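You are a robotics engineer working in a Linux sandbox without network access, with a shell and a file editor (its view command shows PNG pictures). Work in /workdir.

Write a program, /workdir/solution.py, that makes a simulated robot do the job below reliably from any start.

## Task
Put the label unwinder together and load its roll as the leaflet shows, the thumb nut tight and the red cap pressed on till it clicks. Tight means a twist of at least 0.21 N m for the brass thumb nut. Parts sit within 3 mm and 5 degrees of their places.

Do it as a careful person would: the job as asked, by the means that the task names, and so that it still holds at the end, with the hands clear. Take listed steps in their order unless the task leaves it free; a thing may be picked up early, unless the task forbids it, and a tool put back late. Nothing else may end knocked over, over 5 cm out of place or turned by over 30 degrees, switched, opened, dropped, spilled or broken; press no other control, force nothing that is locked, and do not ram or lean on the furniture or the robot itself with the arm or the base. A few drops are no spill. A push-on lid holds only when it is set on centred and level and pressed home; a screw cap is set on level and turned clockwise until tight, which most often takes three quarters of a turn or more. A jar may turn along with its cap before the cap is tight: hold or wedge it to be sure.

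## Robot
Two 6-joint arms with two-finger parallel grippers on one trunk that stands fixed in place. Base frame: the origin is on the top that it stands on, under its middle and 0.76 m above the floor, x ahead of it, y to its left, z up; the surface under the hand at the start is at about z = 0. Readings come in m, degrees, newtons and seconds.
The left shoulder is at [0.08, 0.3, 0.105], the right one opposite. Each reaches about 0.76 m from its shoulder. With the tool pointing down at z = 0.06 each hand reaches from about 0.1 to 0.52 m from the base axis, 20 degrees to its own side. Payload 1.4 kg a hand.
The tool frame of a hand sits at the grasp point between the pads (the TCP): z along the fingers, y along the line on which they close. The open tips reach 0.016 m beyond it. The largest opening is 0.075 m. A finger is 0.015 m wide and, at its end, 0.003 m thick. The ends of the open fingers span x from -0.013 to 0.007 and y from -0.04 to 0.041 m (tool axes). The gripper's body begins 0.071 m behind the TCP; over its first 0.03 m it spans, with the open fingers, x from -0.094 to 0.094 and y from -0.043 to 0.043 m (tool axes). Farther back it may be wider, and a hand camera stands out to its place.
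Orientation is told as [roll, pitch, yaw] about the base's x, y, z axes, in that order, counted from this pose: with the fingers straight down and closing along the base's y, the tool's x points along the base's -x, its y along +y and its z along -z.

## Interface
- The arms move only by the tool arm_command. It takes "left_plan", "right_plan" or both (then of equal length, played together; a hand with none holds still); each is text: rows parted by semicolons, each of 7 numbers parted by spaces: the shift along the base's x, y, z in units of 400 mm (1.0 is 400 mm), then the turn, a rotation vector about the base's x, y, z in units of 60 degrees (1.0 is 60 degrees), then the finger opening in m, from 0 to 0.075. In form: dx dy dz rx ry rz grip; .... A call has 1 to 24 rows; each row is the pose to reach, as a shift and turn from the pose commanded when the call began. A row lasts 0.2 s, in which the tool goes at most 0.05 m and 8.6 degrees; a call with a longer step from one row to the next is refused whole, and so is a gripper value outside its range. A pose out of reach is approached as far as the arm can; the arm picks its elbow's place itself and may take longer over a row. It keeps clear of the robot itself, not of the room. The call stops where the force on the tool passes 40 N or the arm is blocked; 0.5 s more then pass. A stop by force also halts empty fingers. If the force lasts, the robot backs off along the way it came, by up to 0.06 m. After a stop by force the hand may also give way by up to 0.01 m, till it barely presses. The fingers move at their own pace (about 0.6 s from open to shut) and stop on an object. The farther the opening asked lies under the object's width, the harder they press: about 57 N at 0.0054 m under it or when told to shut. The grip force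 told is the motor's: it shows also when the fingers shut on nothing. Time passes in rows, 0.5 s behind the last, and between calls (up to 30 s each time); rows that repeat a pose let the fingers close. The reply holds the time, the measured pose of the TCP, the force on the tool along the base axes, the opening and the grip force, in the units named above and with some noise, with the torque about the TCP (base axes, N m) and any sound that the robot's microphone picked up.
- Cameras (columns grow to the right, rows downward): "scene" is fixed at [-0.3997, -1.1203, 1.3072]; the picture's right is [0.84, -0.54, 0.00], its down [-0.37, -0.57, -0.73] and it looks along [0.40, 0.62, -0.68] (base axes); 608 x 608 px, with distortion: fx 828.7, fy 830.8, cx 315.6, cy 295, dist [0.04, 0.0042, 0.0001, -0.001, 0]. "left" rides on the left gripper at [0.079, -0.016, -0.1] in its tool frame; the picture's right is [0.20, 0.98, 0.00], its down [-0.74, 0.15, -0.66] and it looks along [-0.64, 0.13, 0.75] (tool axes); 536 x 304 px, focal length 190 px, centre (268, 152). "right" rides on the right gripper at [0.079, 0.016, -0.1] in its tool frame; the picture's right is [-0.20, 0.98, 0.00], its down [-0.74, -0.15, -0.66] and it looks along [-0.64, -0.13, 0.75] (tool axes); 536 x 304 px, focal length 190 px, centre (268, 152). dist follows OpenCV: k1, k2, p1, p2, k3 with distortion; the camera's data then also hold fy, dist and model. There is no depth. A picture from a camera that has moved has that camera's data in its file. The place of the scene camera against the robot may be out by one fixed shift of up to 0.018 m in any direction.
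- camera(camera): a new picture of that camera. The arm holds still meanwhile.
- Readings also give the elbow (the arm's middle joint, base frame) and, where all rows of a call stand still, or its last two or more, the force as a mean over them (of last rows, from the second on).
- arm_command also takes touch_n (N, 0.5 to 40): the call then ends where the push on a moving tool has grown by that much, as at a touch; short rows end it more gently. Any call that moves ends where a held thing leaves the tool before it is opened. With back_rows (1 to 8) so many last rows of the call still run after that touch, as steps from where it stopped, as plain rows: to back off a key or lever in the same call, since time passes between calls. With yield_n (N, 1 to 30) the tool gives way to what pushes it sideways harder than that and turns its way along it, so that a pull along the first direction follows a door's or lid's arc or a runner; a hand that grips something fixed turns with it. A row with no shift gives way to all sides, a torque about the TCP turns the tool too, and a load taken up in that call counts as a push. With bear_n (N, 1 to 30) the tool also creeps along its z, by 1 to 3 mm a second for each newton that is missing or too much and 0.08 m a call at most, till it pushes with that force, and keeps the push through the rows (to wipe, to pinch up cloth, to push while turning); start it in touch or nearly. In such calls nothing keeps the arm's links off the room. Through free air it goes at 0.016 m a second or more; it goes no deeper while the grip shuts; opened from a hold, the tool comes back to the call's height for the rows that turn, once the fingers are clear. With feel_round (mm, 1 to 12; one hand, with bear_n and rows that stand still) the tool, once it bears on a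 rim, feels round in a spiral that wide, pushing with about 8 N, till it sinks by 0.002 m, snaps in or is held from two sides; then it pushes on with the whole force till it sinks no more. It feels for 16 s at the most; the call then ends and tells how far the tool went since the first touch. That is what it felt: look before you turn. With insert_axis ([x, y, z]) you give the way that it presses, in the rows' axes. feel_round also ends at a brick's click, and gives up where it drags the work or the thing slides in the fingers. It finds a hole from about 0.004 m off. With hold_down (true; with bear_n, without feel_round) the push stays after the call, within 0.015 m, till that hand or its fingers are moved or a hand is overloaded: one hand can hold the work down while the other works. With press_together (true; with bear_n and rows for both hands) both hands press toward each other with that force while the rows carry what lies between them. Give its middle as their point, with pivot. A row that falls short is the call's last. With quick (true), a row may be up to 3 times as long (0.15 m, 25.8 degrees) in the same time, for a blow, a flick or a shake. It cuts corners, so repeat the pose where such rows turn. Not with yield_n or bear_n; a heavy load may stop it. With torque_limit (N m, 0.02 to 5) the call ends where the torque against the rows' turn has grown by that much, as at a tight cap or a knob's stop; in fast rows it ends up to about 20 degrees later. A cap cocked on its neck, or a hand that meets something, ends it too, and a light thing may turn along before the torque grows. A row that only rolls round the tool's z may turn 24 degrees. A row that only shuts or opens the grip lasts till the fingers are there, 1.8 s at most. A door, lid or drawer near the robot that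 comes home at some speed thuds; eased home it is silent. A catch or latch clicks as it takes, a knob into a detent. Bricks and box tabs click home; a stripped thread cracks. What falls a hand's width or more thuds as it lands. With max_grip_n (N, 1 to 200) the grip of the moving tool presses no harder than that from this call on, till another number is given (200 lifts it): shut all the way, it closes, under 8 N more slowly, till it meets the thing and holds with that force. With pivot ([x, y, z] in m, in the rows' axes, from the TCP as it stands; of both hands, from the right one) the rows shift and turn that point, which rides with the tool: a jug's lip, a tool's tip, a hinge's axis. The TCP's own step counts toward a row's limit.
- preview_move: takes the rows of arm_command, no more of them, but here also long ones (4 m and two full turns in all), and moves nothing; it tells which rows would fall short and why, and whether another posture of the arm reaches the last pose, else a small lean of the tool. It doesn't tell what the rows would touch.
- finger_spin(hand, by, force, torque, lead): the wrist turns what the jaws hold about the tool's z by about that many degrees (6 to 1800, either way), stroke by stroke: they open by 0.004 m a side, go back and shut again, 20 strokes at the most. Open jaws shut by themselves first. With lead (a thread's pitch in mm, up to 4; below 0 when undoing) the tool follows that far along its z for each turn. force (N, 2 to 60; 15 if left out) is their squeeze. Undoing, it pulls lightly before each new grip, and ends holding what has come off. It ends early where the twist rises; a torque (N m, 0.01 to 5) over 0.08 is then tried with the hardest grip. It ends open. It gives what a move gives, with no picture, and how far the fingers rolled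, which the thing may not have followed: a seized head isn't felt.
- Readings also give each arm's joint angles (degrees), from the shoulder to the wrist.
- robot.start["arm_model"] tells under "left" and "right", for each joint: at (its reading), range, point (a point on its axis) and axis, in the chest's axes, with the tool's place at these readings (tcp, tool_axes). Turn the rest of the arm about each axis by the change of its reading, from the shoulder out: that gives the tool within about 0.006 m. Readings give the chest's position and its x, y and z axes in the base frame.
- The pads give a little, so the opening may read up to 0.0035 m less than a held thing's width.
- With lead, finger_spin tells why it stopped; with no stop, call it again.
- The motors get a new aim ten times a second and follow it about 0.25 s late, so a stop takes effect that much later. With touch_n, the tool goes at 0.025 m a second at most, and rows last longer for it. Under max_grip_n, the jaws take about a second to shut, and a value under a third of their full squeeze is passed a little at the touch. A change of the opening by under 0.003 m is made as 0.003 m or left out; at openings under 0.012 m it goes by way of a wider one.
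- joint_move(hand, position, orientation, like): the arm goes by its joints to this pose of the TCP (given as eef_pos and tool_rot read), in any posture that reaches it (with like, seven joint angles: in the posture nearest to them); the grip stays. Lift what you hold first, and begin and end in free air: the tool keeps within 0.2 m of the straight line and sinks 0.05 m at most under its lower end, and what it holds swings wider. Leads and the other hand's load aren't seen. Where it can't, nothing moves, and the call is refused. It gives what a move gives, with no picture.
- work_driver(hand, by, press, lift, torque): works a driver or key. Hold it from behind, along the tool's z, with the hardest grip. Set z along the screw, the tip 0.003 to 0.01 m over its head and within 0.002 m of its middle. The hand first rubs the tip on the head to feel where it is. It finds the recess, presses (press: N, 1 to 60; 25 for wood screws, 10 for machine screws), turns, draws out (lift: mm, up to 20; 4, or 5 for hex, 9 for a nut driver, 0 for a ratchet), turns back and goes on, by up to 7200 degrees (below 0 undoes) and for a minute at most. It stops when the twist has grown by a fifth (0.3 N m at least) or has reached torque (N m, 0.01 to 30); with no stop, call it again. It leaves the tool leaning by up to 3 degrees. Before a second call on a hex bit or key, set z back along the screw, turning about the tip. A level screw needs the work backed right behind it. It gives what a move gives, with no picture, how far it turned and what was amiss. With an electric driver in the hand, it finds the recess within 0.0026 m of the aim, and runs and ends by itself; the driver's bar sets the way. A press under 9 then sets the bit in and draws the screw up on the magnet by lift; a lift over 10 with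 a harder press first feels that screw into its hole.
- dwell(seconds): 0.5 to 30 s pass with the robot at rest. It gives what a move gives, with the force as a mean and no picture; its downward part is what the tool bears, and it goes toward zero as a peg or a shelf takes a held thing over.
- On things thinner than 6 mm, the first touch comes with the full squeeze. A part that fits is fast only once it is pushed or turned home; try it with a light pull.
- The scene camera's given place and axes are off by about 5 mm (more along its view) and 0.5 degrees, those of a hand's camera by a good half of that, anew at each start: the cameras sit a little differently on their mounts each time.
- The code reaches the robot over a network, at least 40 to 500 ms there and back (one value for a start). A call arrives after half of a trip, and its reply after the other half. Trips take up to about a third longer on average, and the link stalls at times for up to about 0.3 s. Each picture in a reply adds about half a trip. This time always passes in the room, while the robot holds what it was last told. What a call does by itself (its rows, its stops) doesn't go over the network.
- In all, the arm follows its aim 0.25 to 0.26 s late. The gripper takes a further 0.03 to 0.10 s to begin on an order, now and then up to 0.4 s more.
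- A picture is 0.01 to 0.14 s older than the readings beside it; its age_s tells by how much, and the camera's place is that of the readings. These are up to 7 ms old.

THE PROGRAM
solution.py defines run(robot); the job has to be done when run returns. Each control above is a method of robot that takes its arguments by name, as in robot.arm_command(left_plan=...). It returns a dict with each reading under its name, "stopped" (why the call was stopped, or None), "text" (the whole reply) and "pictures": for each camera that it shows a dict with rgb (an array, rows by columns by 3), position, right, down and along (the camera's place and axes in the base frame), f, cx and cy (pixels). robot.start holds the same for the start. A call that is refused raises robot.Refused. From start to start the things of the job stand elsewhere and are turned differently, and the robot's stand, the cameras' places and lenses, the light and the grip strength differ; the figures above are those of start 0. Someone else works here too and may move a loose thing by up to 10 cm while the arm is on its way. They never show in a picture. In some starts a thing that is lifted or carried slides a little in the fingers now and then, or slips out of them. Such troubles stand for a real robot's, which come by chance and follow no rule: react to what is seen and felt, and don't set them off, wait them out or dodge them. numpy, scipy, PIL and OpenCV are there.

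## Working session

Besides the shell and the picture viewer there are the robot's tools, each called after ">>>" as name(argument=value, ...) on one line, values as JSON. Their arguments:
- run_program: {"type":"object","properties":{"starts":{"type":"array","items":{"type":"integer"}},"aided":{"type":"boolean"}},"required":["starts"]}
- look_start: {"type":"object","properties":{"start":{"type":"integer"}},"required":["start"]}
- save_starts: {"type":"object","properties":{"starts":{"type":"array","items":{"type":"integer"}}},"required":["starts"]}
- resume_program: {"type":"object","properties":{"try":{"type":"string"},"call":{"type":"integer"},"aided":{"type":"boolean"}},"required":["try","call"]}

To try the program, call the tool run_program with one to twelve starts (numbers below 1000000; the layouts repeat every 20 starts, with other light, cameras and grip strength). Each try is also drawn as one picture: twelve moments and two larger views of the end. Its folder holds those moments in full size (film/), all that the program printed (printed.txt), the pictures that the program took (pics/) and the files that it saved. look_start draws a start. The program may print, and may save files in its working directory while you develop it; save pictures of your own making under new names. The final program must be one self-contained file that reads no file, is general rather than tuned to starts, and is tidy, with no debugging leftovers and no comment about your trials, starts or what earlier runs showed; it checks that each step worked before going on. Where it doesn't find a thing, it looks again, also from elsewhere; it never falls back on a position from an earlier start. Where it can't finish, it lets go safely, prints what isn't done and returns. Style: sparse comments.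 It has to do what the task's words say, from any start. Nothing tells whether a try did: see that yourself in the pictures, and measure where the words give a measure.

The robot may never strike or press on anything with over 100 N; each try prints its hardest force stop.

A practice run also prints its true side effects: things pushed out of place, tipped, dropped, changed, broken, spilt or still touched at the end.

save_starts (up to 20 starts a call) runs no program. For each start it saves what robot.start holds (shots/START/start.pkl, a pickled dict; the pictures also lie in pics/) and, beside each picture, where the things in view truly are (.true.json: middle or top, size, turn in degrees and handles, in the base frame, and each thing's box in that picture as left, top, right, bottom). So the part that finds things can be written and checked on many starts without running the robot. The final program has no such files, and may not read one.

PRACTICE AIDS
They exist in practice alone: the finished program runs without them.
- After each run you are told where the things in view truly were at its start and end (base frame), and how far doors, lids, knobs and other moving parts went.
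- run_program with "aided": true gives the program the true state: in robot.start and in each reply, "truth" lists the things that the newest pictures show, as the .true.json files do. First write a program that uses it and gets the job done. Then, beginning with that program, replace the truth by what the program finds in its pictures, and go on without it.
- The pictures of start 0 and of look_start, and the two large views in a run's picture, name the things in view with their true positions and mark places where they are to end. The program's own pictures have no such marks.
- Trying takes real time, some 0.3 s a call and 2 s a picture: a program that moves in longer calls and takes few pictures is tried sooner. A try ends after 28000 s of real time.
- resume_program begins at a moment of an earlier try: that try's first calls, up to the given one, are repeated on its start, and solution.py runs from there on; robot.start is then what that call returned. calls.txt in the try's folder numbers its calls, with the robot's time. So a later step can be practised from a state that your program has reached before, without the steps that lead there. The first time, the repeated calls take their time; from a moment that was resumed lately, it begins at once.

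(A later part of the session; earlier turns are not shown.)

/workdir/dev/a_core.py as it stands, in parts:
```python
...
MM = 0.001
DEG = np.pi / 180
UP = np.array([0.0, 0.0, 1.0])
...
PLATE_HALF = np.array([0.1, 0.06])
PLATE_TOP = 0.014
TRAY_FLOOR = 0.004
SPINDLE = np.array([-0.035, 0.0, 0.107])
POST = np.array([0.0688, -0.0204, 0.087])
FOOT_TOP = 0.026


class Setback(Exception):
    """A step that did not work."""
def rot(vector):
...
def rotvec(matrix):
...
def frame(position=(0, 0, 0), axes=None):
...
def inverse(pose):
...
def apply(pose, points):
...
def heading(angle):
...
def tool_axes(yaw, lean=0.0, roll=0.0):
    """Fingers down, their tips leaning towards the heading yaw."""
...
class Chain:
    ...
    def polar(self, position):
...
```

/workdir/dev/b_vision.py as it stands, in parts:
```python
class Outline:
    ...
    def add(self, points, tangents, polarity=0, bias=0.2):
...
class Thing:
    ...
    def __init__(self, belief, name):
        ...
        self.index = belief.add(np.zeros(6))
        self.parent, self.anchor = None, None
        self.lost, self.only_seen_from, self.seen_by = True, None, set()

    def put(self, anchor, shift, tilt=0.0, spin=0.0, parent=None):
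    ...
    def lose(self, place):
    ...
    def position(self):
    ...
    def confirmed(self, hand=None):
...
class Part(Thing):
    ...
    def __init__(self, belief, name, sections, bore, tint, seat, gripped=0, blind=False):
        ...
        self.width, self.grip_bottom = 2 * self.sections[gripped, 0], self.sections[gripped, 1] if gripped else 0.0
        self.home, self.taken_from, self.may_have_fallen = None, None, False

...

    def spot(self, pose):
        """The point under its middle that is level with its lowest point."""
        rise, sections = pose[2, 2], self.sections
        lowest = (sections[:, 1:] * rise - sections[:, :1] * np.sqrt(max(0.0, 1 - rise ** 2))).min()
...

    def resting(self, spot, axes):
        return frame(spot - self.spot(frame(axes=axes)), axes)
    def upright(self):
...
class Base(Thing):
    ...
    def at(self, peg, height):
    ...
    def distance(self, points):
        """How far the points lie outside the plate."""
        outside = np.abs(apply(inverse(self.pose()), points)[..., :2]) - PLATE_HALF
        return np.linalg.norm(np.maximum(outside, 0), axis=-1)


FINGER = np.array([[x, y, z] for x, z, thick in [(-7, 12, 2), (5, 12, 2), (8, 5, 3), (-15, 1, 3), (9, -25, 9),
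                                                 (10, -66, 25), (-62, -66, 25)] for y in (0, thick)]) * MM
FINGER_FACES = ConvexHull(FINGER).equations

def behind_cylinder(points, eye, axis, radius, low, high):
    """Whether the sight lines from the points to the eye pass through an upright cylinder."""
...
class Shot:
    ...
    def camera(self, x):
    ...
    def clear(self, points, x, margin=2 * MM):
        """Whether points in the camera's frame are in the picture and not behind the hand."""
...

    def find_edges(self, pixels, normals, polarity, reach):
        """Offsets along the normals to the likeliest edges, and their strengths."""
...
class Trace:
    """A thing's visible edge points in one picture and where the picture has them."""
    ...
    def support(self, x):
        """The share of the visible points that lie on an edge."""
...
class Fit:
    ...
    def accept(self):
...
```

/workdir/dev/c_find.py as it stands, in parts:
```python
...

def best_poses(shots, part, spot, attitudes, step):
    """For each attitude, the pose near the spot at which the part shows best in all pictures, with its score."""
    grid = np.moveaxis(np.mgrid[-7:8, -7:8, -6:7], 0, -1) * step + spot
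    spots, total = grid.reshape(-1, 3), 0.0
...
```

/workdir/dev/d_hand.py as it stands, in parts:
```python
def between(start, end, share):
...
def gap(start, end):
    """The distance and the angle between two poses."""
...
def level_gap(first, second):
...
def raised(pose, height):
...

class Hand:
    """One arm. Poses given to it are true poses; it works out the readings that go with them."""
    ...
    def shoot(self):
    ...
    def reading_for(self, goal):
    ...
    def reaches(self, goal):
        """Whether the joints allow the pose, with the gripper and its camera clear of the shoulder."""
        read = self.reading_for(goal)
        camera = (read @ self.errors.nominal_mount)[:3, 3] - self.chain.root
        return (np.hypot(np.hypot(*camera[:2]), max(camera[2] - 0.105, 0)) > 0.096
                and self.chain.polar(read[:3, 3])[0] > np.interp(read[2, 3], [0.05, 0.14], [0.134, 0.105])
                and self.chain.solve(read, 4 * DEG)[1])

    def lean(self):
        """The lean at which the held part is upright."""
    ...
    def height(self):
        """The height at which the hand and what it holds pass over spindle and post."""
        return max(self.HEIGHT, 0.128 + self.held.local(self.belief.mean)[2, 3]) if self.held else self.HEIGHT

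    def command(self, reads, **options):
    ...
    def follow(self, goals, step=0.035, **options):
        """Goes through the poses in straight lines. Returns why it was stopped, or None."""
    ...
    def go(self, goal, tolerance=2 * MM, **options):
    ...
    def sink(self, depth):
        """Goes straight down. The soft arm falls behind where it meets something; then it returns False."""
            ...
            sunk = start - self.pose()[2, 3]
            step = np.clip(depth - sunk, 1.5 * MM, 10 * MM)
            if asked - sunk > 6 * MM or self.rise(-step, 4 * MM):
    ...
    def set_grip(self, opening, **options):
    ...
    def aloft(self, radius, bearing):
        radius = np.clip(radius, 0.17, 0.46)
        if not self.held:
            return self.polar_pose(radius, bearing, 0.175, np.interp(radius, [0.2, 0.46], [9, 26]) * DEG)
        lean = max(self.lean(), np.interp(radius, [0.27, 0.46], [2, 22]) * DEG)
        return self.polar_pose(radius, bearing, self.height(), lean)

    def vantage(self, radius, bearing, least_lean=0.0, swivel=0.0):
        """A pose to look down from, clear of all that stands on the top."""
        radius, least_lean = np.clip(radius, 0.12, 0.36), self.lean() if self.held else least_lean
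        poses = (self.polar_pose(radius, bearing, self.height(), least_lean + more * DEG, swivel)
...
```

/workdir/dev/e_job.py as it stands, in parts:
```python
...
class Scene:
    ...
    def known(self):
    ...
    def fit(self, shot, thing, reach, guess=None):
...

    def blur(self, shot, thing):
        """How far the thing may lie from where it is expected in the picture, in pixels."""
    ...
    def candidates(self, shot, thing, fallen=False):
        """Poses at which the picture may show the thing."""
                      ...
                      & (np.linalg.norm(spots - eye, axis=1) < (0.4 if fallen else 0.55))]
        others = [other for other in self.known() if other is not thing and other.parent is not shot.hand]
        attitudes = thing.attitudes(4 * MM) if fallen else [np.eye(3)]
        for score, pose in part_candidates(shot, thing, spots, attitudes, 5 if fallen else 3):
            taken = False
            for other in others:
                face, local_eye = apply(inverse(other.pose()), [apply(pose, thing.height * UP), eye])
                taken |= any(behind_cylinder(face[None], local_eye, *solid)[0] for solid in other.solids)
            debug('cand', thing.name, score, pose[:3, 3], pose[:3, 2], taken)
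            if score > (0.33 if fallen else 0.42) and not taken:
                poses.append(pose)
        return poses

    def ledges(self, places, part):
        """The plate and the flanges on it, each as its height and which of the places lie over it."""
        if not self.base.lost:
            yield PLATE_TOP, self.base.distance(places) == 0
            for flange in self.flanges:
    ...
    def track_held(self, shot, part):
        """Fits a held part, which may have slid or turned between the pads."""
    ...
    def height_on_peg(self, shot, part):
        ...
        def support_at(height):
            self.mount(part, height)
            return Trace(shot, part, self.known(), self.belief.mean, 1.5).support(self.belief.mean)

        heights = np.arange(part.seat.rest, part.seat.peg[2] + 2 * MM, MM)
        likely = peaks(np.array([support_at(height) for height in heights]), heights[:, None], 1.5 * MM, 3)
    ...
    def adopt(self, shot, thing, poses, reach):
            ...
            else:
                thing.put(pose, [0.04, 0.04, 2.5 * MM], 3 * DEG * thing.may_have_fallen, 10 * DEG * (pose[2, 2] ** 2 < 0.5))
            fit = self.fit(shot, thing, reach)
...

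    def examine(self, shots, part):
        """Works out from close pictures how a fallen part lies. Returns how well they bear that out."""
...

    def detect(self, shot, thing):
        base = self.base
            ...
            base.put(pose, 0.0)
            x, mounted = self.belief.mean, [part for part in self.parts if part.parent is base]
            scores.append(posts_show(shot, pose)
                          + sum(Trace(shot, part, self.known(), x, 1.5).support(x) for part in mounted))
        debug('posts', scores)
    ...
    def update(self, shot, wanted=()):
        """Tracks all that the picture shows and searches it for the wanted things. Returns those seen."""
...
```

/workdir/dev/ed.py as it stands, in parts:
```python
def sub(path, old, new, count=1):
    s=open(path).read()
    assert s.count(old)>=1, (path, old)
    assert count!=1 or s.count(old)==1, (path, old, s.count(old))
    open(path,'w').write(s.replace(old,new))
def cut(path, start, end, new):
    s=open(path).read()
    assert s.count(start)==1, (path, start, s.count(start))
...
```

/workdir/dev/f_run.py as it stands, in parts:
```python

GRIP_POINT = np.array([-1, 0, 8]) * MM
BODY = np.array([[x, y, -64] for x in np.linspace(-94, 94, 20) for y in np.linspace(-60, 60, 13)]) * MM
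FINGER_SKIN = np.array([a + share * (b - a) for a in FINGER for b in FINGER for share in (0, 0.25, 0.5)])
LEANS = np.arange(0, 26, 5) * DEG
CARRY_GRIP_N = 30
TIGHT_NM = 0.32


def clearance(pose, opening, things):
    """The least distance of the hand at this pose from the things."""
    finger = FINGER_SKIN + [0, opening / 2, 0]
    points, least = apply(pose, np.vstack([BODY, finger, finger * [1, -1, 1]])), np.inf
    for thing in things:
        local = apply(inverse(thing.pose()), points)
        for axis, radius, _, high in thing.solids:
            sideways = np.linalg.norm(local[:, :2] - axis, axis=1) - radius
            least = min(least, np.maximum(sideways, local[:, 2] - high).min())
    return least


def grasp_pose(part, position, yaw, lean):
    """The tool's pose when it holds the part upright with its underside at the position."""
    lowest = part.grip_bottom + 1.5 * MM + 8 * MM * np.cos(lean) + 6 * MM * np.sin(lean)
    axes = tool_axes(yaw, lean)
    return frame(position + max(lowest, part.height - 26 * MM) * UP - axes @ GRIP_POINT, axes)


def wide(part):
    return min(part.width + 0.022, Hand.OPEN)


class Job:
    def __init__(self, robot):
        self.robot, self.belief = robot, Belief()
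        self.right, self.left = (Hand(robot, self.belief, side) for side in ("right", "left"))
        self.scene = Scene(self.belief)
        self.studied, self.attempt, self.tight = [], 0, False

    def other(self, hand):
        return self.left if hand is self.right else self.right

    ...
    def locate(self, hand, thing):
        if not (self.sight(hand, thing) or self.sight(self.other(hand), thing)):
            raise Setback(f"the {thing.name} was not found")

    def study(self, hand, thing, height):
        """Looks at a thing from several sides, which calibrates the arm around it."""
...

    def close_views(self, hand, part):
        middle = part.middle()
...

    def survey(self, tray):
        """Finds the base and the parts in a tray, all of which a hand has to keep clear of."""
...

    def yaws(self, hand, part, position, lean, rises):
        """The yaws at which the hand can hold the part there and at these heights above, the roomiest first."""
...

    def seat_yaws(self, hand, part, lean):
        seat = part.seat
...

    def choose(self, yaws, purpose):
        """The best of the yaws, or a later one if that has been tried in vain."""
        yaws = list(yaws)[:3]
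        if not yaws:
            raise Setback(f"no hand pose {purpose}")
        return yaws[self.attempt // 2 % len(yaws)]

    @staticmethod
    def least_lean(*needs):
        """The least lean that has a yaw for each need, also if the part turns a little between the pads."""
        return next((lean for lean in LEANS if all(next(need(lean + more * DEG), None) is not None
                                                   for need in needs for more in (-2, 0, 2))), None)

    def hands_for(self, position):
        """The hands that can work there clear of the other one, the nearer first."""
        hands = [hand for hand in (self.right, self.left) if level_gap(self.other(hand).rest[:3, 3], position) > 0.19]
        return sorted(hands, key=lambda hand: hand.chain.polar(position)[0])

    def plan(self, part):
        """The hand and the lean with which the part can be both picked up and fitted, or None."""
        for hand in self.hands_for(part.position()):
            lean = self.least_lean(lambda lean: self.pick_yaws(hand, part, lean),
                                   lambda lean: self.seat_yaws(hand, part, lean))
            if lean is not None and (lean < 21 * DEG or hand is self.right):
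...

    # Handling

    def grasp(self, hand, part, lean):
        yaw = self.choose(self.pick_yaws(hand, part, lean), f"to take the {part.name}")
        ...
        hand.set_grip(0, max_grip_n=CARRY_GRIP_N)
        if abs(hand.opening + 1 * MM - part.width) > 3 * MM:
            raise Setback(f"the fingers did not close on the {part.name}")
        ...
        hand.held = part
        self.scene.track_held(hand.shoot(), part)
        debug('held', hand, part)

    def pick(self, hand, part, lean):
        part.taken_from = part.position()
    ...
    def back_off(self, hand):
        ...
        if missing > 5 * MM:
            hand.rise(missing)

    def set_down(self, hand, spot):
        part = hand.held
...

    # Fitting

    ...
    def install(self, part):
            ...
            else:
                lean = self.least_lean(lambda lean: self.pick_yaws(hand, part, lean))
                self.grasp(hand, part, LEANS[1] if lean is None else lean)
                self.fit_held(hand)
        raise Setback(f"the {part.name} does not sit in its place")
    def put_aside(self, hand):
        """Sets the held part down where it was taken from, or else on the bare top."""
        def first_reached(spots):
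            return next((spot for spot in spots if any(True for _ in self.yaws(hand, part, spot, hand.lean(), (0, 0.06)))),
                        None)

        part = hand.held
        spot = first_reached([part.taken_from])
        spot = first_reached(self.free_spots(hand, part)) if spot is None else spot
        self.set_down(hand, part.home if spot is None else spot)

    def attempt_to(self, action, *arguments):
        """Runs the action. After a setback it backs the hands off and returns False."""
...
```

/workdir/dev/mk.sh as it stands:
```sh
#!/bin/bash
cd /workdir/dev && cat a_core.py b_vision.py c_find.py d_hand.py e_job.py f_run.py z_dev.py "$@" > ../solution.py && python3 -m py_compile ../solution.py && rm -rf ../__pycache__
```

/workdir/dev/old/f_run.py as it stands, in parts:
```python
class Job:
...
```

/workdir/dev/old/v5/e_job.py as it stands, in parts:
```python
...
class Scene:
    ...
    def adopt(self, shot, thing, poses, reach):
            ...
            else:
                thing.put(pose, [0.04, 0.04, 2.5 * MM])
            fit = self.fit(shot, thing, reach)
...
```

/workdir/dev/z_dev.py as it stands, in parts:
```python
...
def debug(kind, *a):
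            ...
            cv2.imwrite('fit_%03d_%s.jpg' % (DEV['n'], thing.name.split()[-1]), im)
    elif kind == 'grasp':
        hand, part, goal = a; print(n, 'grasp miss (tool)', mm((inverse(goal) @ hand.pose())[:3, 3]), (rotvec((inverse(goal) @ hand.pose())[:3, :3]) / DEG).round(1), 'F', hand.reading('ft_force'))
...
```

```bash
cd /workdir/dev && mkdir -p old/v6 && cp ?_*.py old/v6/ && python3 - <<'E'
from ed import *
# ---- vision / scene
sub('b_vision.py','self.home, self.taken_from, self.may_have_fallen = None, None, False','self.home, self.taken_from, self.may_have_fallen = None, None, False')
sub('b_vision.py','''    def spot(self, pose):
        """The point under its middle that is level with its lowest point."""
''','''    def spot(self, pose=None):
        """The point under its middle that is level with its lowest point."""
        pose = self.pose() if pose is None else pose
''')
cut('e_job.py','        others = [other for other in self.known() if other is not thing and other.parent is not shot.hand]','    def ledges','''        attitudes = thing.attitudes(4 * MM) if fallen else [np.eye(3)]
        for score, pose in part_candidates(shot, thing, spots, attitudes, 5 if fallen else 3):
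            debug('cand', thing.name, score, pose[:3, 3], pose[:3, 2])
            if score > (0.33 if fallen else 0.42) and not self.hidden(shot, thing.spot(pose) + height * UP, thing):
                poses.append(pose)
        return poses

    def hidden(self, shot, point, part):
        """Whether a point of the part would lie in or behind another thing."""
        eye = shot.camera(self.belief.mean)[:3, 3]
        return any(behind_cylinder(apply(inverse(other.pose()), [point]), apply(inverse(other.pose()), eye), *solid)[0]
                   for other in self.known() if other is not part and other.parent is not shot.hand
                   for solid in other.solids)

''')
sub('e_job.py','''                thing.put(pose, [0.04, 0.04, 2.5 * MM], 3 * DEG * thing.may_have_fallen, 10 * DEG * (pose[2, 2] ** 2 < 0.5))''','''                thing.put(pose, [0.04, 0.04, 2.5 * MM])''')
cut('e_job.py','    def examine','    def detect','''    def examine(self, shots, part, guesses):
        """Takes for a fallen part what the pictures bear out best among guessed spots, each with its attitudes."""
        belief = self.belief
        prior = belief.mean, belief.cov
        outcomes, part.lost = [(0.0, part.anchor, *prior)], True
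        for spot, attitudes in guesses:
            top = spot + min(part.height, part.radius) * UP
            showing = [shot for shot in shots if shot.covers(top, prior[0]) and not self.hidden(shot, top, part)][-4:]
            for score, pose in best_poses(showing, part, spot, attitudes) if len(showing) > 1 else ():
                belief.mean, belief.cov = (array.copy() for array in prior)
                part.put(pose, 3 * MM, 4 * DEG, 8 * DEG * (abs(pose[2, 2]) < 0.7))
                for shot in showing:
                    self.fit(shot, part, 2.3).accept()
                score += np.mean([self.support(shot, part) for shot in showing])
                debug('way', score, part.pose())
                if score > 1.05:
                    # On its side or upside down, more of a part's edges are faint.
                    outcomes.append((score + (0 if part.upright() else 0.2), pose, belief.mean, belief.cov))
                belief.mean, belief.cov = prior
        rating, part.anchor, belief.mean, belief.cov = max(outcomes, key=lambda outcome: outcome[0])
        part.lost = not rating
        debug('examine', part.name, rating, part.middle(), part.pose()[:3, 2])
        return not part.lost

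''')
sub('e_job.py','''    def blur(self, shot, thing):''','''    def support(self, shot, thing):
        return Trace(shot, thing, self.known(), self.belief.mean, 1.5).support(self.belief.mean)

    def blur(self, shot, thing):''')
sub('e_job.py','return Trace(shot, part, self.known(), self.belief.mean, 1.5).support(self.belief.mean)\n\n        heights','return self.support(shot, part)\n\n        heights')
sub('e_job.py','''            x, mounted = self.belief.mean, [part for part in self.parts if part.parent is base]
            scores.append(posts_show(shot, pose)
                          + sum(Trace(shot, part, self.known(), x, 1.5).support(x) for part in mounted))''','''            mounted = [part for part in self.parts if part.parent is base]
            scores.append(posts_show(shot, pose) + sum(self.support(shot, part) for part in mounted))''')
sub('b_vision.py','''    def find_edges(self''','''    def covers(self, point, x):
        return self.clear(apply(inverse(self.camera(x)), [point]), x)[0]

    def find_edges(self''')
sub('z_dev.py','''    elif kind == 'grasp':''','''    elif kind == 'way':
        if a[0] > .95: print(n, 'way %.2f' % a[0], mm(a[1][:3, 3]), a[1][:3, 2].round(2))
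    elif kind == 'examine':
        t = DEV['T'].get(TRUE.get(a[0], a[0])); print(n, kind, a[0], '%.2f' % a[1], mm(a[2]), a[3].round(2), 'true', t and (t['centre'], t['tilt']))
    elif kind == 'grasp':''')

# ---- hand
sub('d_hand.py','''class Hand:''','''def above(pose, rise):
    """The pose on the way up from a tool pose; a steep lean is eased as it goes."""
    lean = np.arctan2(-pose[2, 0], -pose[2, 2])
    eased = (np.clip(lean, 0, 25 * DEG) - lean) * np.interp(rise, [0.025, 0.12], [0, 1])
    return raised(pose, rise) @ frame(axes=rot([0, -eased, 0]))


def leeway(pose):
    """How high above the pose the hand is free to turn and travel."""
    return 0.06 if gap(above(pose, 0.12), pose)[1] < 6 * DEG else 0.12


class Hand:''')
sub('d_hand.py','''        camera = (read @ self.errors.nominal_mount)[:3, 3] - self.chain.root
        return (np.hypot(np.hypot(*camera[:2]), max(camera[2] - 0.105, 0)) > 0.096
                and self.chain.polar(read[:3, 3])[0] > np.interp(read[2, 3], [0.05, 0.14], [0.134, 0.105])
''','''        camera = (read @ self.errors.nominal_mount)[:3, 3] - self.chain.root
        radius, bearing = self.chain.polar(read[:3, 3])
        sideways, nearest = abs(read[:3, 1] @ heading(bearing)), np.interp(read[2, 3], [0.05, 0.14], [0.134, 0.105])
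        return (np.hypot(np.hypot(*camera[:2]), max(camera[2] - 0.105, 0)) > 0.096
                and radius > np.interp(sideways, [0.68, 0.87], [0.1, nearest])
''')
sub('d_hand.py','''        return max(self.HEIGHT, 0.128 + self.held.local(self.belief.mean)[2, 3]) if self.held else self.HEIGHT
''','''        if not self.held:
            return self.HEIGHT
        ends = apply(self.held.local(self.belief.mean), [0 * UP, self.held.height * UP])
        return max(self.HEIGHT, 0.128 + ends[:, 2].max())

    def carrying_lean(self):
        return self.lean() if 0 < self.lean() < 36 * DEG else 0.0
''')
sub('d_hand.py','lean = max(self.lean(), np.interp','lean = max(self.carrying_lean(), np.interp')
sub('d_hand.py','self.lean() if self.held else least_lean','self.carrying_lean() if self.held else least_lean')

# ---- job
cut('f_run.py','GRIP_POINT = np','def wide(part)','''GRIP_POINT = np.array([-1, 0, 8]) * MM
BODY_PROFILE = np.array([(-45, -220), (-45, -101), (-94, -101), (-94, -64), (65, -64), (104, -110), (45, -150),
                         (45, -220)])
BODY = np.array([[x, y, z] for start, end in zip(BODY_PROFILE, BODY_PROFILE[1:]) for y in np.linspace(-60, 60, 13)
                 for x, z in np.linspace(start, end, int(np.hypot(*(end - start)) / 10) + 2)]) * MM
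FINGER_SKIN = np.array([a + share * (b - a) for a in FINGER for b in FINGER for share in (0, 0.25, 0.5)])
LEANS = np.arange(0, 26, 5) * DEG
SWIVELS = np.array([0, 20, -20, 40, -40, 50, -50, 65, -65, 80, -80]) * DEG
CARRY_GRIP_N = 30
TIGHT_NM = 0.32


def clearance(points, things):
    """The least distance of the points from the things, counting all that is under them as taken."""
    least = np.inf
    for thing in things:
        local = apply(inverse(thing.pose()), points)
        for axis, radius, _, high in thing.solids:
            sideways = np.linalg.norm(local[:, :2] - axis, axis=1) - radius
            least = min(least, np.maximum(sideways, local[:, 2] - high).min())
    return least


def gripping(point, yaw, lean):
    axes = tool_axes(yaw, lean)
    return frame(point - axes @ GRIP_POINT, axes)


def grasp_pose(part, spot, yaw, lean):
    """The tool's pose when it holds the part upright on the spot."""
    lowest = part.grip_bottom + 1.5 * MM + 8 * MM * np.cos(lean) + 6 * MM * np.sin(lean)
    return gripping(spot + max(lowest, part.height - 26 * MM) * UP, yaw, lean)


def turning_grasps(part, bearing, turns):
    """Grasps of a part that lies on its side or upside down, each with the lean that turns it towards upright."""
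    axis, least, ways = part.pose()[:3, 2], 11.5 * MM, []
    if axis[2] < -0.7:
        ways = [(part.spot() + least * UP, bearing + swivel, sense) for swivel in SWIVELS for sense in (1, -1)]
    for top in [] if ways else [axis, -axis][:1 + part.reversible]:
        point = part.middle() + top * (max(least, part.height - least) - part.height / 2)
        point[2], yaw = max(point[2], part.spot()[2] + least), np.arctan2(top[1], top[0])
        ways += [(point, yaw, 1), (point, yaw + np.pi, -1)]
    for turn in turns:
        for low in np.arange(-34, -10, 4) * DEG if turn else LEANS:
            for point, yaw, sense in ways:
                first, second = (low, low + turn * DEG)[::sense]
                yield gripping(point, yaw, first), second


def placing(part, hold, spot, yaw, lean):
    """The tool's pose at which the part, so held, or else a fingertip comes down on the spot."""
    pose = part.resting(spot, tool_axes(yaw, lean) @ hold[:3, :3]) @ inverse(hold)
    return raised(pose, max(0.0, spot[2] + 15 * MM - pose[2, 3]))


''')
sub('f_run.py','''            raise Setback(f"the {thing.name} was not found")

    def study''','''            thing.may_have_fallen = True
            raise Setback(f"the {thing.name} was not found")

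    def study''')
cut('f_run.py','    def close_views','    def survey','''    def inspect(self, hand, part):
        """Looks closely from several sides at what may be a fallen part. Returns whether it is."""
        spot, middle, shots = part.spot(), part.middle(), []
        bearing = hand.chain.polar(middle)[1]
        for swivel, lean in [(-70, 0), (0, 25), (70, 0), (0, 0)]:
            poses = (frame(middle + rise * UP, tool_axes(bearing, (lean + more) * DEG) @ rot(UP * swivel * DEG))
                     for rise in (0.06, 0.09, 0.13) for more in (0, 10, 20))
            pose = next((pose for pose in poses if self.room(hand, part, pose, Hand.OPEN) > 8 * MM and hand.reaches(pose)),
                        None)
            if pose is not None:
                self.travel(hand, pose)
                shots.append(hand.shoot())
                self.scene.update(shots[-1])
        leaning = [rot(heading(angle) * min(20 * DEG, 8 * MM / part.radius)) for angle in np.arange(6) * np.pi / 3]
        return self.scene.examine(shots, part, [(spot, part.attitudes(2.5 * MM) + leaning)])

    def recover(self, part):
        """Searches for a part that may lie any way up. Returns whether it was found."""
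        scene, last, dismissed = self.scene, part.position(), []
        for hand in sorted((self.right, self.left), key=lambda hand: hand.chain.polar(last)[0]):
            hand.grip, shots = Hand.OPEN, []
            part.lose(last)
            for pose in self.search_poses(hand, part):
                self.travel(hand, pose)
                shots.append(hand.shoot())
                scene.update(shots[-1])
                guesses = [(part.spot(pose), [pose[:3, :3]]) for pose in scene.candidates(shots[-1], part, fallen=True)
                           if all(level_gap(part.spot(pose), spot) > 0.015 for spot in dismissed)]
                if scene.examine(shots, part, guesses):
                    dismissed.append(part.spot())
                    nearest = self.hands_for(part.spot())[0]
                    if self.inspect(nearest, part):
                        part.seen_by.add(nearest.side)
                        return True
        return False

''')
cut('f_run.py','    def yaws(self','    def seat_yaws','''    def room(self, hand, part, pose, opening):
        """How far the hand at this pose keeps from the things, the top, the trays' rims and the leaflet's side."""
        scene, finger = self.scene, FINGER_SKIN + [0, opening / 2, 0]
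        points, place = apply(pose, np.vstack([BODY, finger, finger * [1, -1, 1]])), apply(pose, GRIP_POINT)
        body, homes = points[:len(BODY)], np.array([other.home for other in scene.parts if other.home is not None])
        beside = [thing for thing in scene.known() if thing is not part and thing.parent is not hand
                  and (thing is scene.base or level_gap(thing.position(), place) > 5 * MM)]
        over_tray = level_gap(body[:, None], homes).min(axis=1) < 0.085
        gaps = [clearance(points, beside), scene.base.gap_to_plate(points).min() + 5 * MM,
                (body[:, 2] - TRAY_RIM * over_tray).min()]
        if level_gap(place, homes).min() > 0.085:
            gaps.append((max(LEAFLET_X, place[0] + 0.02) + LEAFLET_SLOPE * body[:, 2] - body[:, 0]).min())
        return min(gaps)

    def free(self, hand, part, pose):
        """Whether the hand can come down to this pose round the part."""
        path = [above(pose, rise) for rise in (0, 0.025, 0.06, leeway(pose))]
        return all(self.room(hand, part, step, wide(part)) > 3 * MM for step in path) and all(map(hand.reaches, path))

    def yaws(self, hand, part, spot, lean, rises=(0, 0.06)):
        """The yaws at which the hand can hold the part there and at these heights above, the roomiest first."""
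        base, bearing, swivels, rated = self.scene.base, hand.chain.polar(spot)[1], list(SWIVELS), []
        if 0 < base.distance(spot) < part.radius + 0.02:
            along_plate = (np.arctan2(*base.pose()[1::-1, 0]) - bearing) % (np.pi / 2)
            swivels += [along_plate, along_plate - np.pi / 2]
        for swivel in swivels:
            pose = grasp_pose(part, spot, bearing + swivel, lean)
            room = self.room(hand, part, pose, wide(part))
            if room > 3 * MM:
                rated.append((abs(swivel) * 0.003 - min(room, 0.012), bearing + swivel, pose))
        for _, yaw, pose in sorted(rated, key=lambda option: option[0]):
            if all(hand.reaches(raised(pose, rise)) for rise in rises):
                yield yaw

''')
cut('f_run.py','    def choose','    def hands_for','''    def choose(self, yaws, purpose):
        """The best of the yaws, or a clearly different one if that has been tried in vain."""
        distinct = []
        for yaw in yaws:
            if all(abs(yaw - other) > 27 * DEG for other in distinct):
                distinct.append(yaw)
        if not distinct:
            raise Setback(f"no hand pose {purpose}")
        return distinct[self.attempt // 2 % len(distinct)]

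    @staticmethod
    def workable(leans, yaws):
        """The leans for which there are yaws, also if the part turns a little between the pads."""
        return (lean for lean in leans if all(next(yaws(lean + more * DEG), None) is not None for more in (-2, 0, 2)))

    def leans_at(self, hand, part, spot, leans=LEANS):
        return self.workable(leans, lambda lean: self.yaws(hand, part, spot, lean))

    def seat_leans(self, part):
        return {hand: list(self.workable(leans, lambda lean: self.seat_yaws(hand, part, lean)))
                for hand, leans in ((self.right, LEANS), (self.left, LEANS[:-1]))}

''')
cut('f_run.py','    def plan(self','    # Handling','''    def plan(self, part, spot, seat_leans):
        """The hand and the lean with which the part can be both picked up there and fitted, or None."""
        return next(((hand, lean) for hand in self.hands_for(spot)
                     for lean in self.leans_at(hand, part, spot, seat_leans[hand])), None)

    def free_spots(self, hand, part, middle=0.0):
        """Places on the bare top to either side of that y, the plainest first."""
        scene = self.scene
        spots = np.array([[x, middle + y, 0] for x in np.arange(0.16, 0.33, 0.02) for y in np.arange(-0.12, 0.11, 0.02)])
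        free = scene.base.distance(spots) > part.radius + 0.03
        for other in scene.parts:
            if other.home is not None:
                free &= level_gap(spots, other.home) > part.radius + 0.11
            if other is not part and other.parent is None and not other.lost:
                free &= level_gap(spots, other.position()) > part.radius + other.radius + 0.03
        spots = spots[free]
        if not len(spots):
            return []
        self.travel(hand, next(self.viewpoints(hand, spots.mean(axis=0))))
        cost = busyness(hand.shoot(), spots, part.radius + 0.015) + 0.3 * level_gap(spots, spots.mean(axis=0))
        debug('spots', len(spots), spots[cost.argmin()], float(cost.min()))
        return list(spots[np.argsort(cost)])

''')
cut('f_run.py','    def grasp(self','        if abs(hand.opening + 1 * MM - part.width)','''    def upright_grasp(self, hand, part, lean):
        yaw = self.choose(self.yaws(hand, part, part.spot(), lean), f"to take the {part.name}")
        return grasp_pose(part, part.spot(), yaw, lean)

    def grasp(self, hand, part, pose):
        on_part, hand.grip = inverse(part.pose()) @ pose, wide(part)
        self.travel(hand, above(pose, leeway(pose)))
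        for rise in (0.025, 0.016):
            self.expect(part, self.look(hand), must_show=rise > 0.02 and part.parent is None and part.upright())
            hand.go(above(part.pose() @ on_part, rise), step=0.01)
        if not hand.sink(hand.pose()[2, 3] - (part.pose() @ on_part)[2, 3] - 2 * MM):
            raise Setback(f"the fingers did not get down round the {part.name}")
        hand.go(part.pose() @ on_part)
        self.look(hand)
        debug('grasp', hand, part, part.pose() @ on_part)
        part.may_have_fallen = True
        hand.set_grip(0, max_grip_n=CARRY_GRIP_N)
''')
cut('f_run.py','    def pick(self','        self.scene.track_held(hand.shoot(), part)\n        debug(\'held\', hand, part)\n\n    def holding','''    def pick(self, hand, part, pose):
        part.taken_from = part.spot()
        self.grasp(hand, part, pose)
        if hand.follow([above(hand.pose(), rise) for rise in (0.025, leeway(pose))], 0.013):
            raise Setback(f"the {part.name} could not be lifted")
''')
sub('f_run.py','''            hand.rise(missing)
''','''            hand.follow([above(hand.pose(), missing)], 0.02)
''')
cut('f_run.py','    def set_down','    # Fitting','''    def set_down(self, hand, spot, yaw, lean):
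        def goal():
            return placing(part, part.local(self.belief.mean), spot, yaw, lean)

        part = hand.held
        self.travel(hand, above(goal(), leeway(goal())))
        self.scene.track_held(hand.shoot(), part)
        hand.go(above(goal(), 0.022), step=0.013)
        hand.sink(0.024)
        spot = part.spot() * [1, 1, 0] + spot[2] * UP
        self.let_go(hand)
        part.put(frame(spot), np.array([4, 4, 2]) * MM)
        hand.rise(0.02)
        self.back_off(hand)

    def stand(self, hand, spot):
        part = hand.held
        yaw = self.choose(self.yaws(hand, part, spot, hand.lean()), f"to set the {part.name} down")
        self.set_down(hand, spot, yaw, hand.lean())
        part.may_have_fallen = False

    def relay(self, part, seat_leans):
        """Sets the part down where a hand that can fit it is able to take it."""
        hand = self.hands_for(part.spot())[0]
        leans = list(self.leans_at(hand, part, part.spot()))
        for middle in (0.0, -0.22) if leans and any(seat_leans.values()) else ():
            for spot in self.free_spots(hand, part, middle):
                lean = next(self.leans_at(hand, part, spot, leans), None) if hand in self.hands_for(spot) else None
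                plan = lean is not None and self.plan(part, spot, seat_leans)
                if plan:
                    self.pick(hand, part, self.upright_grasp(hand, part, lean))
                    self.stand(hand, spot)
                    return self.locate(plan[0], part)
        raise Setback(f"no hand can bring the {part.name} to its place")

    def turn_over(self, part):
        """Turns a fallen part a quarter towards upright, or else lays it where there is room for that."""
        scene, hand = self.scene, self.hands_for(part.spot())[0]
        spots = self.free_spots(hand, part, (scene.base.position()[1] + hand.chain.root[1]) / 2)
        spots += self.free_spots(hand, part, hand.chain.root[1]) if len(spots) < 25 else []
        bays = ((spot, hand.chain.polar(spot)[1] + swivel * DEG) for spot in spots for swivel in (60, -60, 75, -75, 30, -30))
        bays = list(islice((bay for bay in bays if all(self.free(hand, part, gripping(bay[0] + 0.012 * UP, bay[1], lean))
                                                       for lean in (-30 * DEG, 48 * DEG))), 6))
        turns = (0,) if self.attempt % 3 == 2 and level_gap(part.spot(), part.taken_from) > 0 else (90, 82, 76, 0)
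        for pose, lean in turning_grasps(part, hand.chain.polar(part.spot())[1], turns):
            hold = inverse(pose) @ part.pose()
            for spot, yaw in bays if self.free(hand, part, pose) else ():
                if self.free(hand, part, placing(part, hold, spot, yaw, lean)):
                    debug('turn', hand.side, np.arctan2(-pose[2, 0], -pose[2, 2]) / DEG, lean / DEG, spot, (yaw - hand.chain.polar(spot)[1]) / DEG)
                    self.pick(hand, part, pose)
                    return self.set_down(hand, spot, yaw, lean)
        raise Setback(f"the {part.name} cannot be turned upright")

    def fetch(self, part):
        scene = self.scene
        self.survey(scene.flanges if part in scene.flanges else scene.small_parts)
        for _ in range(6):
            if not (part.may_have_fallen and self.recover(part)):
                self.locate(self.hands_for(part.position())[0], part)
            if part.upright():
                break
            self.turn_over(part)
        else:
            raise Setback(f"the {part.name} does not stay upright")
        part.may_have_fallen, seat_leans = False, self.seat_leans(part)
        if not self.plan(part, part.spot(), seat_leans):
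            self.relay(part, seat_leans)
        plan = self.plan(part, part.spot(), seat_leans)
        debug('plan', part.name, plan and (plan[0].side, round(plan[1] / DEG)))
        if not plan:
            raise Setback(f"no hand can bring the {part.name} to its place")
        hand, lean = plan
        self.study(hand, scene.base, 0.15)
        for thing in (scene.base, part):
            if not thing.confirmed(hand):
                self.locate(hand, thing)
        self.pick(hand, part, self.upright_grasp(hand, part, lean))

''')
sub('f_run.py','''                lean = self.least_lean(lambda lean: self.pick_yaws(hand, part, lean))
                self.grasp(hand, part, LEANS[1] if lean is None else lean)
''','''                lean = next(self.leans_at(hand, part, part.spot()), LEANS[1])
                self.grasp(hand, part, self.upright_grasp(hand, part, lean))
''')
cut('f_run.py','        def first_reached','    def attempt_to','''        def first_reached(spots):
            return next((spot for spot in spots if list(self.yaws(hand, part, spot, hand.lean()))), None)

        part = hand.held
        spot = first_reached([part.taken_from])
        spot = first_reached(self.free_spots(hand, part)) if spot is None else spot
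        self.stand(hand, part.home if spot is None else spot)

''')
sub('a_core.py','TRAY_FLOOR = 0.004\n','TRAY_FLOOR = 0.004\nTRAY_RIM = 0.019\n')
sub('a_core.py','FOOT_TOP = 0.026\n','FOOT_TOP = 0.026\n# The hands keep in front of this slope between the trays, where the leaflet leans.\nLEAFLET_X, LEAFLET_SLOPE = 0.4, 0.73\n')
sub('b_vision.py','''        return np.linalg.norm(np.maximum(outside, 0), axis=-1)
''','''        return np.linalg.norm(np.maximum(outside, 0), axis=-1)

    def gap_to_plate(self, points):
        local = apply(inverse(self.pose()), points)
        return np.maximum((np.abs(local[:, :2]) - PLATE_HALF).max(axis=1), local[:, 2] - PLATE_TOP)
''')
sub('d_hand.py','1.5 * MM, 10 * MM)','1.5 * MM, 7.5 * MM)')
E
./mk.sh x0.py; grep -n "least_lean\|pick_yaws" ../solution.py
```

```text
862:    def vantage(self, radius, bearing, least_lean=0.0, swivel=0.0):
864:        radius, least_lean = np.clip(radius, 0.12, 0.36), self.carrying_lean() if self.held else least_lean
865:        poses = (self.polar_pose(radius, bearing, self.height(), least_lean + more * DEG, swivel)
```

```bash
cd /workdir/dev && python3 - <<'E'
from ed import *
sub('b_vision.py','''    def resting(self''','''    def foot(self):
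        """Where its underside is if it stands straight."""
        return self.middle() - self.centre

    def resting(self''')
sub('b_vision.py','self.home, self.taken_from, self.may_have_fallen = None, None, False','self.home, self.taken_from = None, None')
sub('b_vision.py','self.parent, self.anchor = None, None\n','self.parent, self.anchor, self.may_have_fallen = None, None, False\n')
sub('f_run.py','''self.yaws(hand, part, part.spot(), lean), f"to take the {part.name}")
        return grasp_pose(part, part.spot(), yaw, lean)''','''self.yaws(hand, part, part.foot(), lean), f"to take the {part.name}")
        return grasp_pose(part, part.foot(), yaw, lean)''')
sub('f_run.py','self.leans_at(hand, part, part.spot())','self.leans_at(hand, part, part.foot())',2)
sub('f_run.py','self.plan(part, part.spot(), seat_leans)','self.plan(part, part.foot(), seat_leans)',2)
sub('f_run.py','''            gaps.append((max(LEAFLET_X, place[0] + 0.02) + LEAFLET_SLOPE * body[:, 2] - body[:, 0]).min())''','''            foot = max(LEAFLET_X, place[0] + 0.02, apply(scene.base.pose(), Base.corners)[:, 0].max())
            gaps.append((foot + LEAFLET_SLOPE * body[:, 2] - body[:, 0]).min())''')
sub('f_run.py','def turn_over(self, part):','def turn_over(self, part, turns):')
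sub('f_run.py','''        turns = (0,) if self.attempt % 3 == 2 and level_gap(part.spot(), part.taken_from) > 0 else (90, 82, 76, 0)
''','')
sub('f_run.py','''        for _ in range(6):
            if not (part.may''','''        for count in range(6):
            if not (part.may''')
sub('f_run.py','self.turn_over(part)','self.turn_over(part, (0,) if count == 0 and self.attempt % 3 == 2 else (90, 82, 76, 0))')
sub('f_run.py','''        bearing = hand.chain.polar(middle)[1]
''','''        bearing, hand.grip, part.lost = hand.chain.polar(middle)[1], Hand.OPEN, True
''')
E
cat > x12.py <<'E'


def release_on_way(job, R, rng):
    sc = job.scene; part = R.held
    radius, bearing = R.chain.polar(sc.base.at(part.seat.peg, 0))
    r0, b0 = R.chain.polar(part.position())
    b = b0 + rng.uniform(.1, .9) * (bearing - b0); r = rng.uniform(.22, .3); d = .3 * np.sign(bearing - b0)
    if rng.random() < .2: now = end = R.posture.read; place = part.position()
    else:
        job.travel(R, R.aloft(r, b - d)); now = R.posture.read; end = R.reading_for(R.aloft(r, b + d)); place = R.aloft(r, b)[:3, 3]
    rows = []
    for i in range(7):
        q = between(now, end, (i + 1) / 7)
        rows.append(np.r_[(q[:3, 3] - now[:3, 3]) / 0.4, rotvec(q[:3, :3] @ now[:3, :3].T) / (60 * DEG), 0 if i < 3 else .075])
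    R.held = None; R.grip = .075; part.lose(place)
    R.note(job.robot.arm_command(**{R.side + '_plan': "; ".join(" ".join(f"{v:.5f}" for v in row) for row in rows)}))


def experiment(robot):
    job = Job(robot); done = set(); aim = Job.aim
    rng = np.random.default_rng(int(abs(robot.start['right_eef_pos'][2]) * 1e5))
    def dropping(job, hand):
        if hand.held.name not in done:
            done.add(hand.held.name); name = hand.held.name; release_on_way(job, hand, rng); raise Setback('TEST DROP ' + name)
        aim(job, hand)
    Job.aim = dropping
    job.run()
E
./mk.sh x12.py; cat > t31.py <<'E'
exec(open('/workdir/dev/sn.py').read())
def debug(k,*a):
    if k in('turn','examine'): print(k,*a)
G=groups()
class Stop(Exception): pass
def stop(*a): raise Stop
for k in [('t15','d0','roller'),('t17','d3','roller'),('t19','d0','roller'),('t8','d0','roller'),('t17','d0','cap'),('t1','d0','cap'),('t14','d0','nut'),('t15','d2','nut')]:
    job,shots,part,t=group(G[k]); w=where(G[k][-1],job,t); t0=time.time()
    job.scene.examine(shots,part,[(np.r_[w[:2],max(0,t['foot_top_z'][0])],part.attitudes(2.5*MM))]); t1=time.time()
    job.travel=lambda *a: None; job.pick=stop
    for h in (job.right,job.left): h.shoot=lambda: None
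    busyness=lambda s,spots,r: np.zeros(len(spots))
    try: job.turn_over(part,(90,82,76,0))
    except Stop: pass
    except Setback as e: print(e)
    t2=time.time(); L=job.seat_leans(part); print(k,'%.0f %.0f %.0f'%(t1-t0,t2-t1,time.time()-t2),{h.side:np.round(np.array(v)/DEG) for h,v in L.items()})
E
python3 t31.py
```

```text
Traceback (most recent call last):
  File "/workdir/dev/t31.py", line 9, in <module>
    job.scene.examine(shots,part,[(np.r_[w[:2],max(0,t['foot_top_z'][0])],part.attitudes(2.5*MM))]); t1=time.time()
    ~~~~~~~~~~~~~~~~~^^^^^^^^^^^^^^^^^^^^^^^^^^^^^^^^^^^^^^^^^^^^^^^^^^^^^^^^^^^^^^^^^^^^^^^^^^^^^^
  File "<string>", line 1124, in examine
TypeError: best_poses() missing 1 required positional argument: 'step'
```

```bash
cd /workdir/dev && python3 - <<'E'
from ed import *
sub('c_find.py','def best_poses(shots, part, spot, attitudes, step):','def best_poses(shots, part, spot, attitudes):')
sub('c_find.py','0, -1) * step + spot','0, -1) * MM + spot')
E
./mk.sh x12.py; python3 t31.py
```

```text
examine guide roller 1.6020992241806014 [ 0.28527729 -0.30216981  0.01197834] [ 0.99711526  0.07491255 -0.01221715]
turn right -25.999999999999996 56.0 [ 0.32       -0.14511182  0.        ] 59.99999999999998
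('t15', 'd0', 'roller') 9 2 1 {'right': array([ 0.,  5., 10., 15., 20., 25.]), 'left': array([], dtype=float64)}
examine guide roller 1.401969211909083 [ 0.27855042 -0.07258383  0.02549706] [ 0.59846889  0.80099726 -0.01543926]
the guide roller cannot be turned upright
('t17', 'd3', 'roller') 8 1 1 {'right': array([10., 15., 20., 25.]), 'left': array([ 0.,  5., 10., 15., 20.])}
examine guide roller 1.5621503080121237 [ 0.24742213 -0.22304341  0.01197249] [ 0.95393587  0.29995124 -0.00596667]
turn right -34.00000000000001 55.99999999999999 [ 0.22       -0.17536114  0.        ] -29.999999999999996
('t19', 'd0', 'roller') 12 1 1 {'right': array([ 0.,  5., 10., 15., 20., 25.]), 'left': array([ 5., 10., 15., 20.])}
examine guide roller 1.3678046894451759 [ 0.37464694 -0.05192865  0.01375435] [0.5296159  0.8482329  0.00282092]
turn right 5.0 5.0 [ 0.22       -0.17243437  0.        ] -29.999999999999996
('t8', 'd0', 'roller') 9 1 1 {'right': array([ 0.,  5., 10., 15., 20., 25.]), 'left': array([ 0.,  5., 10., 15., 20.])}
examine red cap 1.495690178381946 [ 0.32610084 -0.20318797  0.01022679] [-0.9518812  -0.30535104  0.02613275]
turn right 48.0 -34.0 [ 0.22       -0.22039062  0.        ] -59.99999999999999
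('t17', 'd0', 'cap') 8 1 1 {'right': array([ 0.,  5., 10., 15., 20., 25.]), 'left': array([ 0.,  5., 10., 15., 20.])}
examine red cap 1.7938431915754167 [ 0.23060059 -0.11470885  0.00911013] [ 0.01037225  0.00112037 -0.99994558]
turn right 48.0 -34.0 [ 0.22       -0.15374187  0.        ] -29.999999999999996
('t1', 'd0', 'cap') 6 2 1 {'right': array([ 0.,  5., 10., 15., 20., 25.]), 'left': array([ 0.,  5., 10., 15., 20.])}
examine thumb nut 1.6648511819266198 [ 0.47543091 -0.15569409  0.01025167] [-0.00399183 -0.00193044 -0.99999017]
turn right 48.0 -34.0 [ 0.22       -0.19537715  0.        ] -59.99999999999999
('t14', 'd0', 'nut') 9 1 1 {'right': array([10., 15., 20., 25.]), 'left': array([ 0.,  5., 10., 15., 20.])}
examine thumb nut 1.64958467477288 [ 0.23687624 -0.15430752  0.02307452] [ 0.01531741 -0.01452863 -0.99977712]
turn right -34.00000000000001 48.0 [ 0.32       -0.14498317  0.        ] 59.99999999999999
('t15', 'd2', 'nut') 8 2 1 {'right': array([ 0.,  5., 10., 15., 20., 25.]), 'left': array([15., 20.])}
```

>>> run_program(starts=[1,15], aided=true)

```text
start 1: the program ran to its end; ended at 1466 s after 722 calls; force stops 0; side effects: unwinder roll was dropped, not set down; unwinder nut was dropped, not set down; picture: runs/024_start1/film.png
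truly, at the start (base frame, m): unwinder base middle [0.215, -0.009, 0.053], turned -145.0 degrees; brake collar middle [0.288, -0.288, 0.01], turned -77.0 degrees; blue hub flange middle [0.31, 0.357, 0.017], turned -84.0 degrees; blank label roll middle [0.376, -0.272, 0.025], turned -77.0 degrees; orange top flange middle [0.437, 0.369, 0.013], turned -84.0 degrees; guide roller middle [0.401, -0.354, 0.029], turned -77.0 degrees; brass thumb nut middle [0.33, -0.36, 0.012], turned -77.0 degrees; red post cap middle [0.27, -0.359, 0.012], turned -77.0 degrees; flange tray middle [0.374, 0.363, 0.005], turned -84.0 degrees; unwinder parts tray middle [0.332, -0.324, 0.01], turned -77.0 degrees; status card middle [0.438, -0.535, 0.033], turned -90.0 degrees; done sign stand middle [0.499, -0.535, 0.026], turned -90.0 degrees; in-progress sign stand middle [0.299, -0.535, 0.026], turned -90.0 degrees; left end divider middle [0.495, 0.544, 0.045], turned -91.0 degrees; status card middle [0.652, 0.429, 0.033], turned -91.0 degrees; status card middle [0.238, -0.535, 0.033], turned -90.0 degrees
truly, at the end (base frame, m): unwinder base middle [0.215, -0.009, 0.053], turned -145.0 degrees; blue hub flange middle [0.244, 0.011, 0.039], turned 62.0 degrees; orange top flange middle [0.244, 0.011, 0.079], turned 46.0 degrees; guide roller middle [0.149, -0.032, 0.051], turned 4.0 degrees; brass thumb nut middle [0.244, 0.011, 0.096], turned -31.0 degrees; red post cap middle [0.148, -0.033, 0.086], turned 10.0 degrees; status card middle [0.238, -0.535, 0.033], turned -90.0 degrees; in-progress sign stand middle [0.299, -0.535, 0.026], turned -90.0 degrees; flange tray middle [0.374, 0.363, 0.005], turned -85.0 degrees; unwinder parts tray middle [0.333, -0.332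, 0.01], turned -77.0 degrees; status card middle [0.438, -0.535, 0.033], turned -90.0 degrees; done sign stand middle [0.499, -0.535, 0.026], turned -90.0 degrees; left end divider middle [0.495, 0.544, 0.045], turned -91.0 degrees; spare lane divider middle [0.515, -0.625, 0.045], turned -90.0 degrees; label unwinder leaflet middle [0.574, 0.041, 0.133], turned -88.0 degrees; spare lane divider middle [0.515, -0.675, 0.045], turned -90.0 degrees
The unwinder is assembled.

start 15: the program ran to its end; ended at 596 s after 340 calls; force stops 0; side effects: none; picture: runs/024_start15/film.png
truly, at the start (base frame, m): unwinder base middle [0.205, -0.145, 0.053], turned -63.0 degrees; brake collar middle [0.258, -0.427, 0.01], turned -88.0 degrees; blue hub flange middle [0.259, 0.218, 0.017], turned -90.0 degrees; blank label roll middle [0.348, -0.429, 0.025], turned -88.0 degrees; orange top flange middle [0.387, 0.217, 0.013], turned -90.0 degrees; guide roller middle [0.356, -0.514, 0.029], turned -88.0 degrees; brass thumb nut middle [0.286, -0.506, 0.012], turned -88.0 degrees; red post cap middle [0.228, -0.493, 0.012], turned -88.0 degrees; left end divider middle [0.445, 0.394, 0.045], turned -91.0 degrees; unwinder parts tray middle [0.295, -0.471, 0.01], turned -88.0 degrees; flange tray middle [0.323, 0.218, 0.005], turned -90.0 degrees; status card middle [0.188, -0.685, 0.033], turned -90.0 degrees; in-progress sign stand middle [0.249, -0.685, 0.026], turned -90.0 degrees; status card middle [0.602, 0.279, 0.033], turned -91.0 degrees; status card middle [0.388, -0.685, 0.033], turned -90.0 degrees; pending sign stand middle [0.663, 0.278, 0.026], turned -91.0 degrees
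truly, at the end (base frame, m): unwinder base middle [0.205, -0.145, 0.053], turned -63.0 degrees; blue hub flange middle [0.189, -0.113, 0.039], turned -144.0 degrees; blank label roll middle [0.257, -0.15, 0.035], turned -24.0 degrees; orange top flange middle [0.387, 0.217, 0.013], turned -90.0 degrees; guide roller middle [0.356, -0.514, 0.029], turned -88.0 degrees; brass thumb nut middle [0.286, -0.506, 0.012], turned -88.0 degrees; red post cap middle [0.228, -0.493, 0.012], turned -88.0 degrees; flange tray middle [0.323, 0.217, 0.005], turned -90.0 degrees; unwinder parts tray middle [0.295, -0.471, 0.01], turned -88.0 degrees; left end divider middle [0.445, 0.394, 0.045], turned -91.0 degrees; status card middle [0.188, -0.685, 0.033], turned -90.0 degrees; in-progress sign stand middle [0.249, -0.685, 0.026], turned -90.0 degrees; tall carton middle [0.317, 0.645, 0.143], turned -97.0 degrees; status card middle [0.388, -0.685, 0.033], turned -90.0 degrees; status card middle [0.602, 0.279, 0.033], turned -91.0 degrees; done sign stand middle [0.449, -0.685, 0.026], turned -90.0 degrees
Not done: label roll, orange top flange, thumb nut, guide roller, red cap.
```

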